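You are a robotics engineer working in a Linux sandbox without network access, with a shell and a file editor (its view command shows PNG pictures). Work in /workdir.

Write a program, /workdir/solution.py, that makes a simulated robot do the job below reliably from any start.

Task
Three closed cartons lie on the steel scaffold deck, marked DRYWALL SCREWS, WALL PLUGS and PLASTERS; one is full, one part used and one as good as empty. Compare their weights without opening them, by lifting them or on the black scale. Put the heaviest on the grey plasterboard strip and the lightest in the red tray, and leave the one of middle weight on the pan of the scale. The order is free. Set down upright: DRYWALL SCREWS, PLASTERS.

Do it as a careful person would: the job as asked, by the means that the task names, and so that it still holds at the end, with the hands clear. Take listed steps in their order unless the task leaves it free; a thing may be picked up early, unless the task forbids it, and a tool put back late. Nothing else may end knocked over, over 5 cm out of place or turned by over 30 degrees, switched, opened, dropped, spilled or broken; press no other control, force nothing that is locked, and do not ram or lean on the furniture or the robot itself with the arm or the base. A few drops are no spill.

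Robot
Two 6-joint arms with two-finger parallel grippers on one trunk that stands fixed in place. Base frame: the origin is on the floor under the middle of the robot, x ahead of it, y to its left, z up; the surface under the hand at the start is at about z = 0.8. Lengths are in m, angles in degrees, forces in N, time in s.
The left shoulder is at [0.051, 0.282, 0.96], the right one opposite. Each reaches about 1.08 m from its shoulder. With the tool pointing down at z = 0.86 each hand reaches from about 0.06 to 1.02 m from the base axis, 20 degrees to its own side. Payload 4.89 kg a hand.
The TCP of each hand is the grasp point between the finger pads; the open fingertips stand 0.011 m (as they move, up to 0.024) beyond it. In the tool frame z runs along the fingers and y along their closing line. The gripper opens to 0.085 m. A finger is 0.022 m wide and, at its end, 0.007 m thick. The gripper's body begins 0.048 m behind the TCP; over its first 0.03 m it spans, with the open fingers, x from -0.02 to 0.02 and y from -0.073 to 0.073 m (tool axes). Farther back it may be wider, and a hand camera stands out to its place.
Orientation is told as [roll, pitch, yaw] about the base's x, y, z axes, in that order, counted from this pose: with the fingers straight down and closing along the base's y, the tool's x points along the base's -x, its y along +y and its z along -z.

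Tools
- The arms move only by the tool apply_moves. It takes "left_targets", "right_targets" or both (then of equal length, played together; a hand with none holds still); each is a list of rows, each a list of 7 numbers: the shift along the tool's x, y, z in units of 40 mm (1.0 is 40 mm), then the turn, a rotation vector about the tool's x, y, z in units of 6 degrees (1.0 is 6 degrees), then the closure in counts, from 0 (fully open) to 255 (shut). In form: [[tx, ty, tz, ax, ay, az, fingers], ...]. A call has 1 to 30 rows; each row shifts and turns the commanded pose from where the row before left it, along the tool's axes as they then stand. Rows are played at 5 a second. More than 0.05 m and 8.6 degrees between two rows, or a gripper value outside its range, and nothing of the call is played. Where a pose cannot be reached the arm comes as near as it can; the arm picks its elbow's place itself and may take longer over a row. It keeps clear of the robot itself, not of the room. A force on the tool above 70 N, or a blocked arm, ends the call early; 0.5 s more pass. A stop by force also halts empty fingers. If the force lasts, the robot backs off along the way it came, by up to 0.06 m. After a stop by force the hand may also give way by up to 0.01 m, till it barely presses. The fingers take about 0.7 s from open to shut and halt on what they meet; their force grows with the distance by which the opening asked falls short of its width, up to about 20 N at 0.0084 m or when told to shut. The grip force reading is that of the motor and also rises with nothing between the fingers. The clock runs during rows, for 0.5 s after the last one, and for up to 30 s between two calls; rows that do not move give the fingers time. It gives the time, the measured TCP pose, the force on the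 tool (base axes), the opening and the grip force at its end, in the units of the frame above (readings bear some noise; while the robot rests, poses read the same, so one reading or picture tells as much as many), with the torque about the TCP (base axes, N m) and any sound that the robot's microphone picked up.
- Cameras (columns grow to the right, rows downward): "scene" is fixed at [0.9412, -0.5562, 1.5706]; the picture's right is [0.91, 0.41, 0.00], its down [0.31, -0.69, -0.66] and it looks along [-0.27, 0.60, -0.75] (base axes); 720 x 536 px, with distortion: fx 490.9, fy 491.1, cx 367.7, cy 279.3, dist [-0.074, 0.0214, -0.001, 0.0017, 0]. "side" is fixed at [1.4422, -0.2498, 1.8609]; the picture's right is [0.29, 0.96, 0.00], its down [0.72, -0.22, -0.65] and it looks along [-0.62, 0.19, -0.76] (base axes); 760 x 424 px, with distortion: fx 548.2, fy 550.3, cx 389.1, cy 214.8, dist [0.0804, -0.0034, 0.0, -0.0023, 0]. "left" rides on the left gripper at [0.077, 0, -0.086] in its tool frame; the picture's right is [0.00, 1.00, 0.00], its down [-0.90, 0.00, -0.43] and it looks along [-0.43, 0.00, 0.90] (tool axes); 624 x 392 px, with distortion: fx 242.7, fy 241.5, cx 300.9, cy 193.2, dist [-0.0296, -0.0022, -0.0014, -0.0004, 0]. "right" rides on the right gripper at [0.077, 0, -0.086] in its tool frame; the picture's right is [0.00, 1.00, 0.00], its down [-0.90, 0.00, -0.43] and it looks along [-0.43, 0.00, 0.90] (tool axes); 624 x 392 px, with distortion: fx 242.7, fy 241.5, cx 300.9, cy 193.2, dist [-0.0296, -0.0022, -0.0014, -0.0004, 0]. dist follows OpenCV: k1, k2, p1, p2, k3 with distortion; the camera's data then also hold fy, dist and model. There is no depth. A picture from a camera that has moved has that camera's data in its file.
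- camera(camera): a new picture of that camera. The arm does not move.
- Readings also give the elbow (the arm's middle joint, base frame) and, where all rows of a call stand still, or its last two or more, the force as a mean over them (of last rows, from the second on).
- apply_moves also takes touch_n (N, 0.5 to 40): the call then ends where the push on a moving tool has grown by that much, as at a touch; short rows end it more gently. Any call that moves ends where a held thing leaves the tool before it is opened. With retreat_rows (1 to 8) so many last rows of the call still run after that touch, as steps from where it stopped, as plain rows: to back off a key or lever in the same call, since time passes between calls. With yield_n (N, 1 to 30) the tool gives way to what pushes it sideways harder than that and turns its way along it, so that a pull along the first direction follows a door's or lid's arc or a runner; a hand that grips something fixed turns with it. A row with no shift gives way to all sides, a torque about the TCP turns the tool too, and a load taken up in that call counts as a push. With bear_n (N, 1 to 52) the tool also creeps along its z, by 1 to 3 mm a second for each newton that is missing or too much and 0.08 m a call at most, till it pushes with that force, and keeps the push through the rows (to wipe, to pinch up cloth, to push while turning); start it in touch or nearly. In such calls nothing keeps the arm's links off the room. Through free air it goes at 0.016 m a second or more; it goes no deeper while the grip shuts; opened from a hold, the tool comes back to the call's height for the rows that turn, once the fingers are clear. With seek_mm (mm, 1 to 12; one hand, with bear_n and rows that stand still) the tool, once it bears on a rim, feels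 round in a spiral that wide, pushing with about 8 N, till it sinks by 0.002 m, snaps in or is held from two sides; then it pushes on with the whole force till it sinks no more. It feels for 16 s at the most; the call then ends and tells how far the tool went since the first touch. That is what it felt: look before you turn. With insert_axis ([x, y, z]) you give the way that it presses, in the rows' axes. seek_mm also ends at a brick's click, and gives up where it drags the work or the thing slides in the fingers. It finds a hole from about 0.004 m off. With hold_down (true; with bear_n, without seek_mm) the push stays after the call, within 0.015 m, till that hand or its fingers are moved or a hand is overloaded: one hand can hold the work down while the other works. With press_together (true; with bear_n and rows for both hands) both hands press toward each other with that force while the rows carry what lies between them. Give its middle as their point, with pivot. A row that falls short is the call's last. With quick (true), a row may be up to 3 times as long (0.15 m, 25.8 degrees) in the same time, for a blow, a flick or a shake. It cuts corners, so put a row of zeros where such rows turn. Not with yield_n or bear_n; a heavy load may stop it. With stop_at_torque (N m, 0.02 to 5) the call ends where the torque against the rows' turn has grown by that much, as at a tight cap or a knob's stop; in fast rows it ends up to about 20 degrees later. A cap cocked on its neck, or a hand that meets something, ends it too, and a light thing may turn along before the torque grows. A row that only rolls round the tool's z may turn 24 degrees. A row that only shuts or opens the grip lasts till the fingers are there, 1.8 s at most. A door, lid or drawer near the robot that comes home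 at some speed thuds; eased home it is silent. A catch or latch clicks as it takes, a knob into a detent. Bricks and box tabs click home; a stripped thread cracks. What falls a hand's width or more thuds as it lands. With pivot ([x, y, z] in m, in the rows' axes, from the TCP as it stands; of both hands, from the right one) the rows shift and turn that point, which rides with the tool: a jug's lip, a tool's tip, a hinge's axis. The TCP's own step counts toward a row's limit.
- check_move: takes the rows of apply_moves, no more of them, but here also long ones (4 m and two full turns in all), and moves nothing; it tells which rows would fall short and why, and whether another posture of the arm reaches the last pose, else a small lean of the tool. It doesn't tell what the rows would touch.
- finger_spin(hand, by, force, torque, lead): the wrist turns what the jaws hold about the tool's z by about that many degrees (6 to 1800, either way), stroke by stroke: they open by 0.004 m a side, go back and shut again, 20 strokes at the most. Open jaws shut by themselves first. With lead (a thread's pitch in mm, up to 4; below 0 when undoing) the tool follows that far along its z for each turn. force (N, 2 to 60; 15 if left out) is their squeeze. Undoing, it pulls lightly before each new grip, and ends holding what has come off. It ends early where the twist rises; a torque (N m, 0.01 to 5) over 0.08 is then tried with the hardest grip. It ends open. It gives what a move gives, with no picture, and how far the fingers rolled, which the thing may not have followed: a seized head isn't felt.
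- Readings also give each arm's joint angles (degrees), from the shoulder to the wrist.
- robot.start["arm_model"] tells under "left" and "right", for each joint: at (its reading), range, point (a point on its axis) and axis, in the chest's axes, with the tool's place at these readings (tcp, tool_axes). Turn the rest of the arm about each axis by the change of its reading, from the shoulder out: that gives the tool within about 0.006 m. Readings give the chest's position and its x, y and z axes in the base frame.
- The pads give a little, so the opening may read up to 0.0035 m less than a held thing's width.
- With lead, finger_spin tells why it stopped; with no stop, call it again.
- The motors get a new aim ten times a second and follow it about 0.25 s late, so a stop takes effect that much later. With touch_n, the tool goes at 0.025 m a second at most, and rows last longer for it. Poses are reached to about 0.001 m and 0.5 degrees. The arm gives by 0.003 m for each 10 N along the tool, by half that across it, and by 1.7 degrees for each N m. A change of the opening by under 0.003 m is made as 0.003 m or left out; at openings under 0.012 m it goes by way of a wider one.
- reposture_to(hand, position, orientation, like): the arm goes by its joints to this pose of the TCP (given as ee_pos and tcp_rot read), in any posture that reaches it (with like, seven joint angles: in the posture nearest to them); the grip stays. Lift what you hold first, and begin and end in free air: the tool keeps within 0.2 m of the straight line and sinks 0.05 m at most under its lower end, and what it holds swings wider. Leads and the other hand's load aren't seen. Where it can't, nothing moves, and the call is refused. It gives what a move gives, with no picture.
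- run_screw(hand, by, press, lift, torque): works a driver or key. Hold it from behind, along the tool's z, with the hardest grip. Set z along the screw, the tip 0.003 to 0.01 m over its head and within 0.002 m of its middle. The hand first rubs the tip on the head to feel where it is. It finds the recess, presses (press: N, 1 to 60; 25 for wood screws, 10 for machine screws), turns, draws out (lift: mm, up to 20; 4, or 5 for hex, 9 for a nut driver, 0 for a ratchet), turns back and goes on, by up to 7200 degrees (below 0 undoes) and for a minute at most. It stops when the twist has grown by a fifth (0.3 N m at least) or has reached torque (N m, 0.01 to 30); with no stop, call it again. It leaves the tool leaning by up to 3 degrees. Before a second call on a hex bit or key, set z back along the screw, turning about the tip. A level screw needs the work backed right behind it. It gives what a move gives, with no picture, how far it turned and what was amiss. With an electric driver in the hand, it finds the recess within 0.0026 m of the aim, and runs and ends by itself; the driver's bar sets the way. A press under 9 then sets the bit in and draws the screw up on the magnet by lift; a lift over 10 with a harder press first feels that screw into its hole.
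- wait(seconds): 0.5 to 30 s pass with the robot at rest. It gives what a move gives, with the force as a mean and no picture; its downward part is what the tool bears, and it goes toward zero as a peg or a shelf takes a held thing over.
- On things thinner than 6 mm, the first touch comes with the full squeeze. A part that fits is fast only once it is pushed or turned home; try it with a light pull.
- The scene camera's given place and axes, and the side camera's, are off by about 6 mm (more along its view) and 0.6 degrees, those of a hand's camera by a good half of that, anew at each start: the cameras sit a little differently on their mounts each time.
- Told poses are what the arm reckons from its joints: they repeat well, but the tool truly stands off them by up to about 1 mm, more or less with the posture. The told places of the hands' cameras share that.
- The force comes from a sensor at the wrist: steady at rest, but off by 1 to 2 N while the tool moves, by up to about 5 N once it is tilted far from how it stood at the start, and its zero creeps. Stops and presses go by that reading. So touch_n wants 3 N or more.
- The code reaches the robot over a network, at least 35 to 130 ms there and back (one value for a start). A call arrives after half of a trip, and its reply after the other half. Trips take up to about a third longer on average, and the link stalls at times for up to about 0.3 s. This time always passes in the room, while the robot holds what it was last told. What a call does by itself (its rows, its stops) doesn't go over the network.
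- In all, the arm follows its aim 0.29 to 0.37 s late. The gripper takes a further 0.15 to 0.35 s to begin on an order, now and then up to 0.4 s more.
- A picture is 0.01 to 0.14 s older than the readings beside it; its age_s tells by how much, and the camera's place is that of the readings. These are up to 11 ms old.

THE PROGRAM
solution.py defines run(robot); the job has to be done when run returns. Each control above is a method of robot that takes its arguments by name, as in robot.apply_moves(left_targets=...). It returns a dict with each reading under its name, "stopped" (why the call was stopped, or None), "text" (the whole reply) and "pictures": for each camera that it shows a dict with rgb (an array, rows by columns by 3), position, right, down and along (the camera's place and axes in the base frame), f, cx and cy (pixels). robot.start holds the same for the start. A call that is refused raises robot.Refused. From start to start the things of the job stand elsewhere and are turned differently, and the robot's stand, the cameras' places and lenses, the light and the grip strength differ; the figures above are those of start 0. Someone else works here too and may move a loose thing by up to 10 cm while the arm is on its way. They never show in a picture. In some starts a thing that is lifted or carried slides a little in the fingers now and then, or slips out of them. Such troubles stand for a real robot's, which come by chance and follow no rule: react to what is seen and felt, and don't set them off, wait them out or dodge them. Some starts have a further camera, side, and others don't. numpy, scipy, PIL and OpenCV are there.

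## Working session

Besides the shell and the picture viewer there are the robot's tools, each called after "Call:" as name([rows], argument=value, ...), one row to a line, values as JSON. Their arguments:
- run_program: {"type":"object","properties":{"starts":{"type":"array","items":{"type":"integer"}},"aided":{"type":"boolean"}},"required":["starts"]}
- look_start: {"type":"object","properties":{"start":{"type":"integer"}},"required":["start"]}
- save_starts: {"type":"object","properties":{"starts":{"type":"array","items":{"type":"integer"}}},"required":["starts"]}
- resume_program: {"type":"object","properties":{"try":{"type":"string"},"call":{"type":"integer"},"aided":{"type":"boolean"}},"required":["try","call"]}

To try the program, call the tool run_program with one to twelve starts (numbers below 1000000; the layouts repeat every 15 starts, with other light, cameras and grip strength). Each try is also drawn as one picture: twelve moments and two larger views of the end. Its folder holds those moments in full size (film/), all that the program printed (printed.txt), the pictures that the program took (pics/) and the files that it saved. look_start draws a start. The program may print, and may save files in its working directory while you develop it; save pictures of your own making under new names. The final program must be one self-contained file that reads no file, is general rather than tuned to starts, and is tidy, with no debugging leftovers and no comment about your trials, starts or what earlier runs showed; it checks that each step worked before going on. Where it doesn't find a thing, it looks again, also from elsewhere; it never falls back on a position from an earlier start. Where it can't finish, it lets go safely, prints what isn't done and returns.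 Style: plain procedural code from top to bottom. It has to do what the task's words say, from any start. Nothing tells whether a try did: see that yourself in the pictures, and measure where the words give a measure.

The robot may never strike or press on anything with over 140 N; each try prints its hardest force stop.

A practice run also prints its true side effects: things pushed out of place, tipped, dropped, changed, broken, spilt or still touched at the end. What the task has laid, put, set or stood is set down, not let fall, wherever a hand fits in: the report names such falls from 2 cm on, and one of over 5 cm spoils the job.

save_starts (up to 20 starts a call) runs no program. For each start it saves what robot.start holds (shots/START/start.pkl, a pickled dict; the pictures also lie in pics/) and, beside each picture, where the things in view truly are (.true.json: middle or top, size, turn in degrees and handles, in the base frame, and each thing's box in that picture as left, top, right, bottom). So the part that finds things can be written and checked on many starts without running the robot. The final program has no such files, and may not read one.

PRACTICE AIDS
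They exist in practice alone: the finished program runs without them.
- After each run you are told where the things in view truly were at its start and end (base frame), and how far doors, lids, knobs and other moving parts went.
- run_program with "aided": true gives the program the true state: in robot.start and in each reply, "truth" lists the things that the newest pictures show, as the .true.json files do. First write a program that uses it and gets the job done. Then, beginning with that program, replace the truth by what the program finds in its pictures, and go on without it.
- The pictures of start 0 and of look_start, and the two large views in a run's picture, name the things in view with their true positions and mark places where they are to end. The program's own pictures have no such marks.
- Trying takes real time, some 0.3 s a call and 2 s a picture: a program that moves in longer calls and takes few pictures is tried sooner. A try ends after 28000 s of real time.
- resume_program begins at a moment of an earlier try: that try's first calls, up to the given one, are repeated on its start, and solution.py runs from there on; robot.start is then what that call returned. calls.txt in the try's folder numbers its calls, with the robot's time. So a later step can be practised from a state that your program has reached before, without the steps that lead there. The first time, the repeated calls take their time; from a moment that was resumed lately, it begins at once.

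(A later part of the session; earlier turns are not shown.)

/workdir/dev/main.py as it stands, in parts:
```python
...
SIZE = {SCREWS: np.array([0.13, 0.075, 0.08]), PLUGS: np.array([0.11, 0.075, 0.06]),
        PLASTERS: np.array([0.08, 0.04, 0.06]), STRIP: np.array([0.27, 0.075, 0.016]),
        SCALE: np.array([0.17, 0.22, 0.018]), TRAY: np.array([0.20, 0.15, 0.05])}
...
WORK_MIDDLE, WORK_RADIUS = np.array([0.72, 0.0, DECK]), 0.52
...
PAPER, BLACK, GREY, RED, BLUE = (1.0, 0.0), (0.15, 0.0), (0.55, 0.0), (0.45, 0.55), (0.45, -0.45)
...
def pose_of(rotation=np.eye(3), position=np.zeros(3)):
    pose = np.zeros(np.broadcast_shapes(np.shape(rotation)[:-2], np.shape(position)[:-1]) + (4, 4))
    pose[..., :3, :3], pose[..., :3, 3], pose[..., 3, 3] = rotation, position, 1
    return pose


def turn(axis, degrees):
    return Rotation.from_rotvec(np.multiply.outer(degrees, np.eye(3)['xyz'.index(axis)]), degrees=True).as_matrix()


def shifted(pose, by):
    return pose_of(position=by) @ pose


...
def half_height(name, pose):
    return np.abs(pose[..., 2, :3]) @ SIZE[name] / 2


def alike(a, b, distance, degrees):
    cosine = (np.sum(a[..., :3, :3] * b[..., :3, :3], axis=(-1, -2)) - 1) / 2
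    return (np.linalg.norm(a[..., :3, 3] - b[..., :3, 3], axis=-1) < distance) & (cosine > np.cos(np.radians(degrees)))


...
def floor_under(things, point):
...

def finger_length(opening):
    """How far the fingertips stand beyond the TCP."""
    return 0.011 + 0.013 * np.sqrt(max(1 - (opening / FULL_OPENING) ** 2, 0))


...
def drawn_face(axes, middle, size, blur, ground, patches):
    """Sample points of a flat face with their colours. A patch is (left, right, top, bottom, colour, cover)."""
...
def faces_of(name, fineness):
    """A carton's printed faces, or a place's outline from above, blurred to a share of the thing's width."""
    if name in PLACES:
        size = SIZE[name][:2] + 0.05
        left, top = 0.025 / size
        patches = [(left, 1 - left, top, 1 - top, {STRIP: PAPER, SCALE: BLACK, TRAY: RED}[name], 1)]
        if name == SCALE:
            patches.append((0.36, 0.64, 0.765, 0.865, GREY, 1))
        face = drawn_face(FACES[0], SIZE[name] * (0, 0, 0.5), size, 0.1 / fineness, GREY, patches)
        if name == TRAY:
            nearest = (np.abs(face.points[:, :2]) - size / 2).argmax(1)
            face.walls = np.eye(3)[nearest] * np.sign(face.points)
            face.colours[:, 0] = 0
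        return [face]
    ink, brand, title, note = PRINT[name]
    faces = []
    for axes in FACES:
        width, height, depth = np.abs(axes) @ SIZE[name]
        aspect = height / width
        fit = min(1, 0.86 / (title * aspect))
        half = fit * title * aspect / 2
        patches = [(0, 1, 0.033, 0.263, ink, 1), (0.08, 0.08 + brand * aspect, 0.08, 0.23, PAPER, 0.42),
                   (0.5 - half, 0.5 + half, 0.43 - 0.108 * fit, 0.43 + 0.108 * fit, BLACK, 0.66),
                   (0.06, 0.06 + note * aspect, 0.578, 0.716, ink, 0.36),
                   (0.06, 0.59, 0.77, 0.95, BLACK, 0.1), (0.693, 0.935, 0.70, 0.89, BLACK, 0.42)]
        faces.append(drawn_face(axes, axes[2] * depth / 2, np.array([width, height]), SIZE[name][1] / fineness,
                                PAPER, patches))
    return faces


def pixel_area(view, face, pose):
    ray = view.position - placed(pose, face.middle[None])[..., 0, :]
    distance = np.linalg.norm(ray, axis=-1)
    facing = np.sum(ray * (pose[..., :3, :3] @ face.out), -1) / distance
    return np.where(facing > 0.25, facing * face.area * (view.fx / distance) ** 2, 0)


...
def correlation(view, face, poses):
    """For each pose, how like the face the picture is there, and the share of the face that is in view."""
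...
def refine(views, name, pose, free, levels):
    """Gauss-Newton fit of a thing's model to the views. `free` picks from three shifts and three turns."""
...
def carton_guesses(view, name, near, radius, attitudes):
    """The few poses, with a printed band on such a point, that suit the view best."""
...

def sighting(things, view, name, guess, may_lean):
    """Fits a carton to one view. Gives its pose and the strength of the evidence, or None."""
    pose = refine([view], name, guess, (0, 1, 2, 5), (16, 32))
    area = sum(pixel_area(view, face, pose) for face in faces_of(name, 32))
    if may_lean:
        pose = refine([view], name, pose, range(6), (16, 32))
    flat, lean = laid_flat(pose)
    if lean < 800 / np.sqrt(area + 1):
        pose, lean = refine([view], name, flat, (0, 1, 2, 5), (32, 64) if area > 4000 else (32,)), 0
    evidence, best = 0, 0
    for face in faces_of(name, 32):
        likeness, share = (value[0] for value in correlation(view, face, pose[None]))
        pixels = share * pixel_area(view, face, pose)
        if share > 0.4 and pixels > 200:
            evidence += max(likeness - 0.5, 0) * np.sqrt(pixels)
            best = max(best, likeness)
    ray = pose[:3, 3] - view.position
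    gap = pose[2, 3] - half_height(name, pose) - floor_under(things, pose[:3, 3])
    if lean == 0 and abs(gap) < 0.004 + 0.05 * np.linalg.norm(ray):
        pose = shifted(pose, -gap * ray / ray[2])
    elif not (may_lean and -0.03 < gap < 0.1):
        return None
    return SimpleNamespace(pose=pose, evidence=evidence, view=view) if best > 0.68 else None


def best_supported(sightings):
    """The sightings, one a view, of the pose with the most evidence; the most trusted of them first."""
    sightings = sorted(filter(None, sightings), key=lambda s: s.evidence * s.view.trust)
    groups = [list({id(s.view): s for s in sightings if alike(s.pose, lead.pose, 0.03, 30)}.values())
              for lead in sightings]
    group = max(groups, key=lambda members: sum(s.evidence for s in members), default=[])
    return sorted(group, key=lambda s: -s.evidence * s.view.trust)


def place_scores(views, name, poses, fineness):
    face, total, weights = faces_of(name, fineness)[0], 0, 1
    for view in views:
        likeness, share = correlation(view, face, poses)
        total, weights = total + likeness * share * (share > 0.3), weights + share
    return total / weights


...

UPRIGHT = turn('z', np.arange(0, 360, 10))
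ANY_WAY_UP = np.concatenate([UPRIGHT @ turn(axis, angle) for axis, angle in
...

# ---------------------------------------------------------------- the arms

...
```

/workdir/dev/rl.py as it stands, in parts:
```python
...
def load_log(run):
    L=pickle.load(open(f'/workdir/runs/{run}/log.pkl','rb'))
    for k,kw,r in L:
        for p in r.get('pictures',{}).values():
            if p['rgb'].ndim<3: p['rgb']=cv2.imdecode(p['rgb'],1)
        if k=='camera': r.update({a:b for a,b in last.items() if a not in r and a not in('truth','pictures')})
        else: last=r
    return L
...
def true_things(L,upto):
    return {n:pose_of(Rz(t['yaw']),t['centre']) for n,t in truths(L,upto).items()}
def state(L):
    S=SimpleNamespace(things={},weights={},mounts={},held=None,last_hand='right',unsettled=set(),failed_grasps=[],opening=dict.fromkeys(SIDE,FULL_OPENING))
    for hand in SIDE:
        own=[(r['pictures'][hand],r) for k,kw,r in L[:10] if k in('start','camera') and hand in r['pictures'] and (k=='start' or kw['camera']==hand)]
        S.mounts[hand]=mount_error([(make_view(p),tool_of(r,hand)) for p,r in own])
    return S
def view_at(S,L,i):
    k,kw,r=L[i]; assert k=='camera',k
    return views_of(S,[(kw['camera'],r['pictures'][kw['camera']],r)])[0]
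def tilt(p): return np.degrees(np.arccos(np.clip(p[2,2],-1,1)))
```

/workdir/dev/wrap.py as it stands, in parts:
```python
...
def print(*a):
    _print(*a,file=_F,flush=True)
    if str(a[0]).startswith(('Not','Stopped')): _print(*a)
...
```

```bash
cd /workdir/dev; cp main.py main_v2.py; python3 - <<'E'
s=open('main.py').read()
def rep(a,b,n=1):
    global s
    assert s.count(a)==n,(s.count(a),a)
    s=s.replace(a,b)
def between(a,b,new):
    global s
    i=s.index(a); j=s.index(b,i); s=s[:i]+new+s[j:]

rep("""        faces.append(drawn_face(axes, axes[2] * depth / 2, np.array([width, height]), SIZE[name][1] / fineness,
                                PAPER, patches))""","""        printed = 0.98 * np.array([width, height])
        faces.append(drawn_face(axes, axes[2] * depth / 2, printed, SIZE[name][1] / fineness, PAPER, patches))""")

between("def sighting(things","def best_supported",'''def evidence_for(view, name, pose):
    """How strongly the view shows the carton at this pose; 0 unless one of its faces matches well."""
    evidence, best = 0, 0
    for face in faces_of(name, 32):
        likeness, share = (value[0] for value in correlation(view, face, pose[None]))
        pixels = share * pixel_area(view, face, pose)
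        if share > 0.4 and pixels > 200:
            evidence += max(likeness - 0.5, 0) * np.sqrt(pixels)
            best = max(best, likeness)
    return evidence if best > 0.68 else 0


def sighting(things, view, name, guess, height=None):
    """Fits a carton's place and heading to one view, at this height or else resting on what is under it."""
    pose = refine([view], name, guess, (0, 1, 2, 5), (16, 32))
    if sum(pixel_area(view, face, pose) for face in faces_of(name, 32)) > 4000:
        pose = refine([view], name, pose, (0, 1, 2, 5), (64,))
    evidence, ray = evidence_for(view, name, pose), pose[:3, 3] - view.position
    gap = gap_under(things, name, pose) if height is None else pose[2, 3] - height
    if evidence == 0 or abs(gap) > 0.004 + 0.05 * np.linalg.norm(ray):
        return None
    return SimpleNamespace(pose=shifted(pose, -gap * ray / ray[2]), evidence=evidence, view=view)


''')

rep('''def finger_length(opening):''','''def gap_under(things, name, pose):
    return pose[2, 3] - half_height(name, pose) - floor_under(things, pose[:3, 3])


def finger_length(opening):''')

rep('''def place_scores(views''','''def find_fallen(things, views, name):
    """The pose of a carton that may lie any way up or lean on something, fitted to all views at once. Or None."""
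    attitudes = np.concatenate([headings(10) @ turn(axis, angle) for axis, angle in
                                (('x', 0), ('x', 90), ('x', -90), ('x', 180), ('y', 90), ('y', -90))])
    seen = []
    for view in views:
        for guess in carton_guesses(view, name, WORK_MIDDLE, WORK_RADIUS, attitudes):
            pose = refine([view], name, refine([view], name, guess, (0, 1, 2, 5), (16,)), range(6), (32,))
            evidence = evidence_for(view, name, pose)
            if evidence and -0.04 < gap_under(things, name, pose) < 0.12:
                seen.append(SimpleNamespace(pose=pose, evidence=evidence, view=view))
    seen = best_supported(seen, 0.04, 40)
    if len(seen) < 2:
        return None
    rays = [s.pose[:3, 3] - s.view.position for s in seen]
    firmness = [s.evidence * (np.eye(3) - 0.97 * np.outer(ray, ray) / (ray @ ray)) for s, ray in zip(seen, rays)]
    middle = np.linalg.solve(sum(firmness), sum(firm @ s.pose[:3, 3] for s, firm in zip(seen, firmness)))
    attitude = Rotation.from_matrix([s.pose[:3, :3] for s in seen]).mean([s.evidence ** 2 for s in seen])
    return refine([s.view for s in seen], name, pose_of(attitude.as_matrix(), middle), range(6), (16, 32))


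def place_scores(views''')
rep("def best_supported(sightings):","def best_supported(sightings, distance=0.03, degrees=30):")
rep("if alike(s.pose, lead.pose, 0.03, 30)}","if alike(s.pose, lead.pose, distance, degrees)}")
between("UPRIGHT = turn(","# ---------------------------------------------------------------- the arms","")
rep('''def shifted(pose, by):''','''def headings(step):
    return turn('z', np.arange(0, 360, step))


def shifted(pose, by):''')
open('main.py','w').write(s)
E
cat > t8.py <<'E'
from rl import *
import os,time,sys
for run in sys.argv[1:]:
    L=load_log(run); S=state(L)
    idx=[i for i,(k,kw,r) in enumerate(L[:12]) if k=='camera']
    T=true_things(L,idx[-1]); views=[view_at(S,L,i) for i in idx]
    for cam in ('scene','side'):
        for v in views:
            if v.camera==cam:
                o=[T[n][:3,3]-s.pose[:3,3] for n in CARTONS for s in [sighting(T,v,n,T[n])] if s]
                S.mounts[cam]=np.mean(o,0)
    views=[view_at(S,L,i) for i in idx]
    out=[]
    for name in CARTONS:
        t0=time.time(); p=find_fallen(T,views,name)
        out.append('None' if p is None else '%s t%.1f'%(np.round(1000*(p[:3,3]-T[name][:3,3])),tilt(p)))
    print(run,*out,'%.1fs'%(time.time()-t0),sep=' | ')
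E
python3 t8.py 007_start34 007_start39 007_start42 007_start46 007_start47 007_start48
```

```text
007_start34 | [-1. -0. -3.] t0.9 | [-1. -1. -3.] t2.0 | [-0. -0. -3.] t1.2 | 15.4s
007_start39 | [ 0. -1. -1.] t0.4 | [-1. -1. -1.] t0.7 | [ 1. -0. -3.] t1.5 | 17.6s
007_start42 | [-2. -1. -1.] t0.1 | [-4. -1. -1.] t2.9 | [-3. -2. -2.] t3.3 | 13.7s
007_start46 | [ 0.  0. -1.] t0.2 | [ 0.  0. -1.] t0.6 | [ 2. -1. -2.] t0.4 | 18.3s
007_start47 | [ 1. -1. -1.] t0.4 | [ 1. -1. -2.] t1.1 | [-0. -1. -5.] t0.7 | 14.4s
007_start48 | [ 0. -1. -3.] t0.8 | [-1. -1. -3.] t0.4 | [-0. -1. -3.] t1.1 | 15.7s
```

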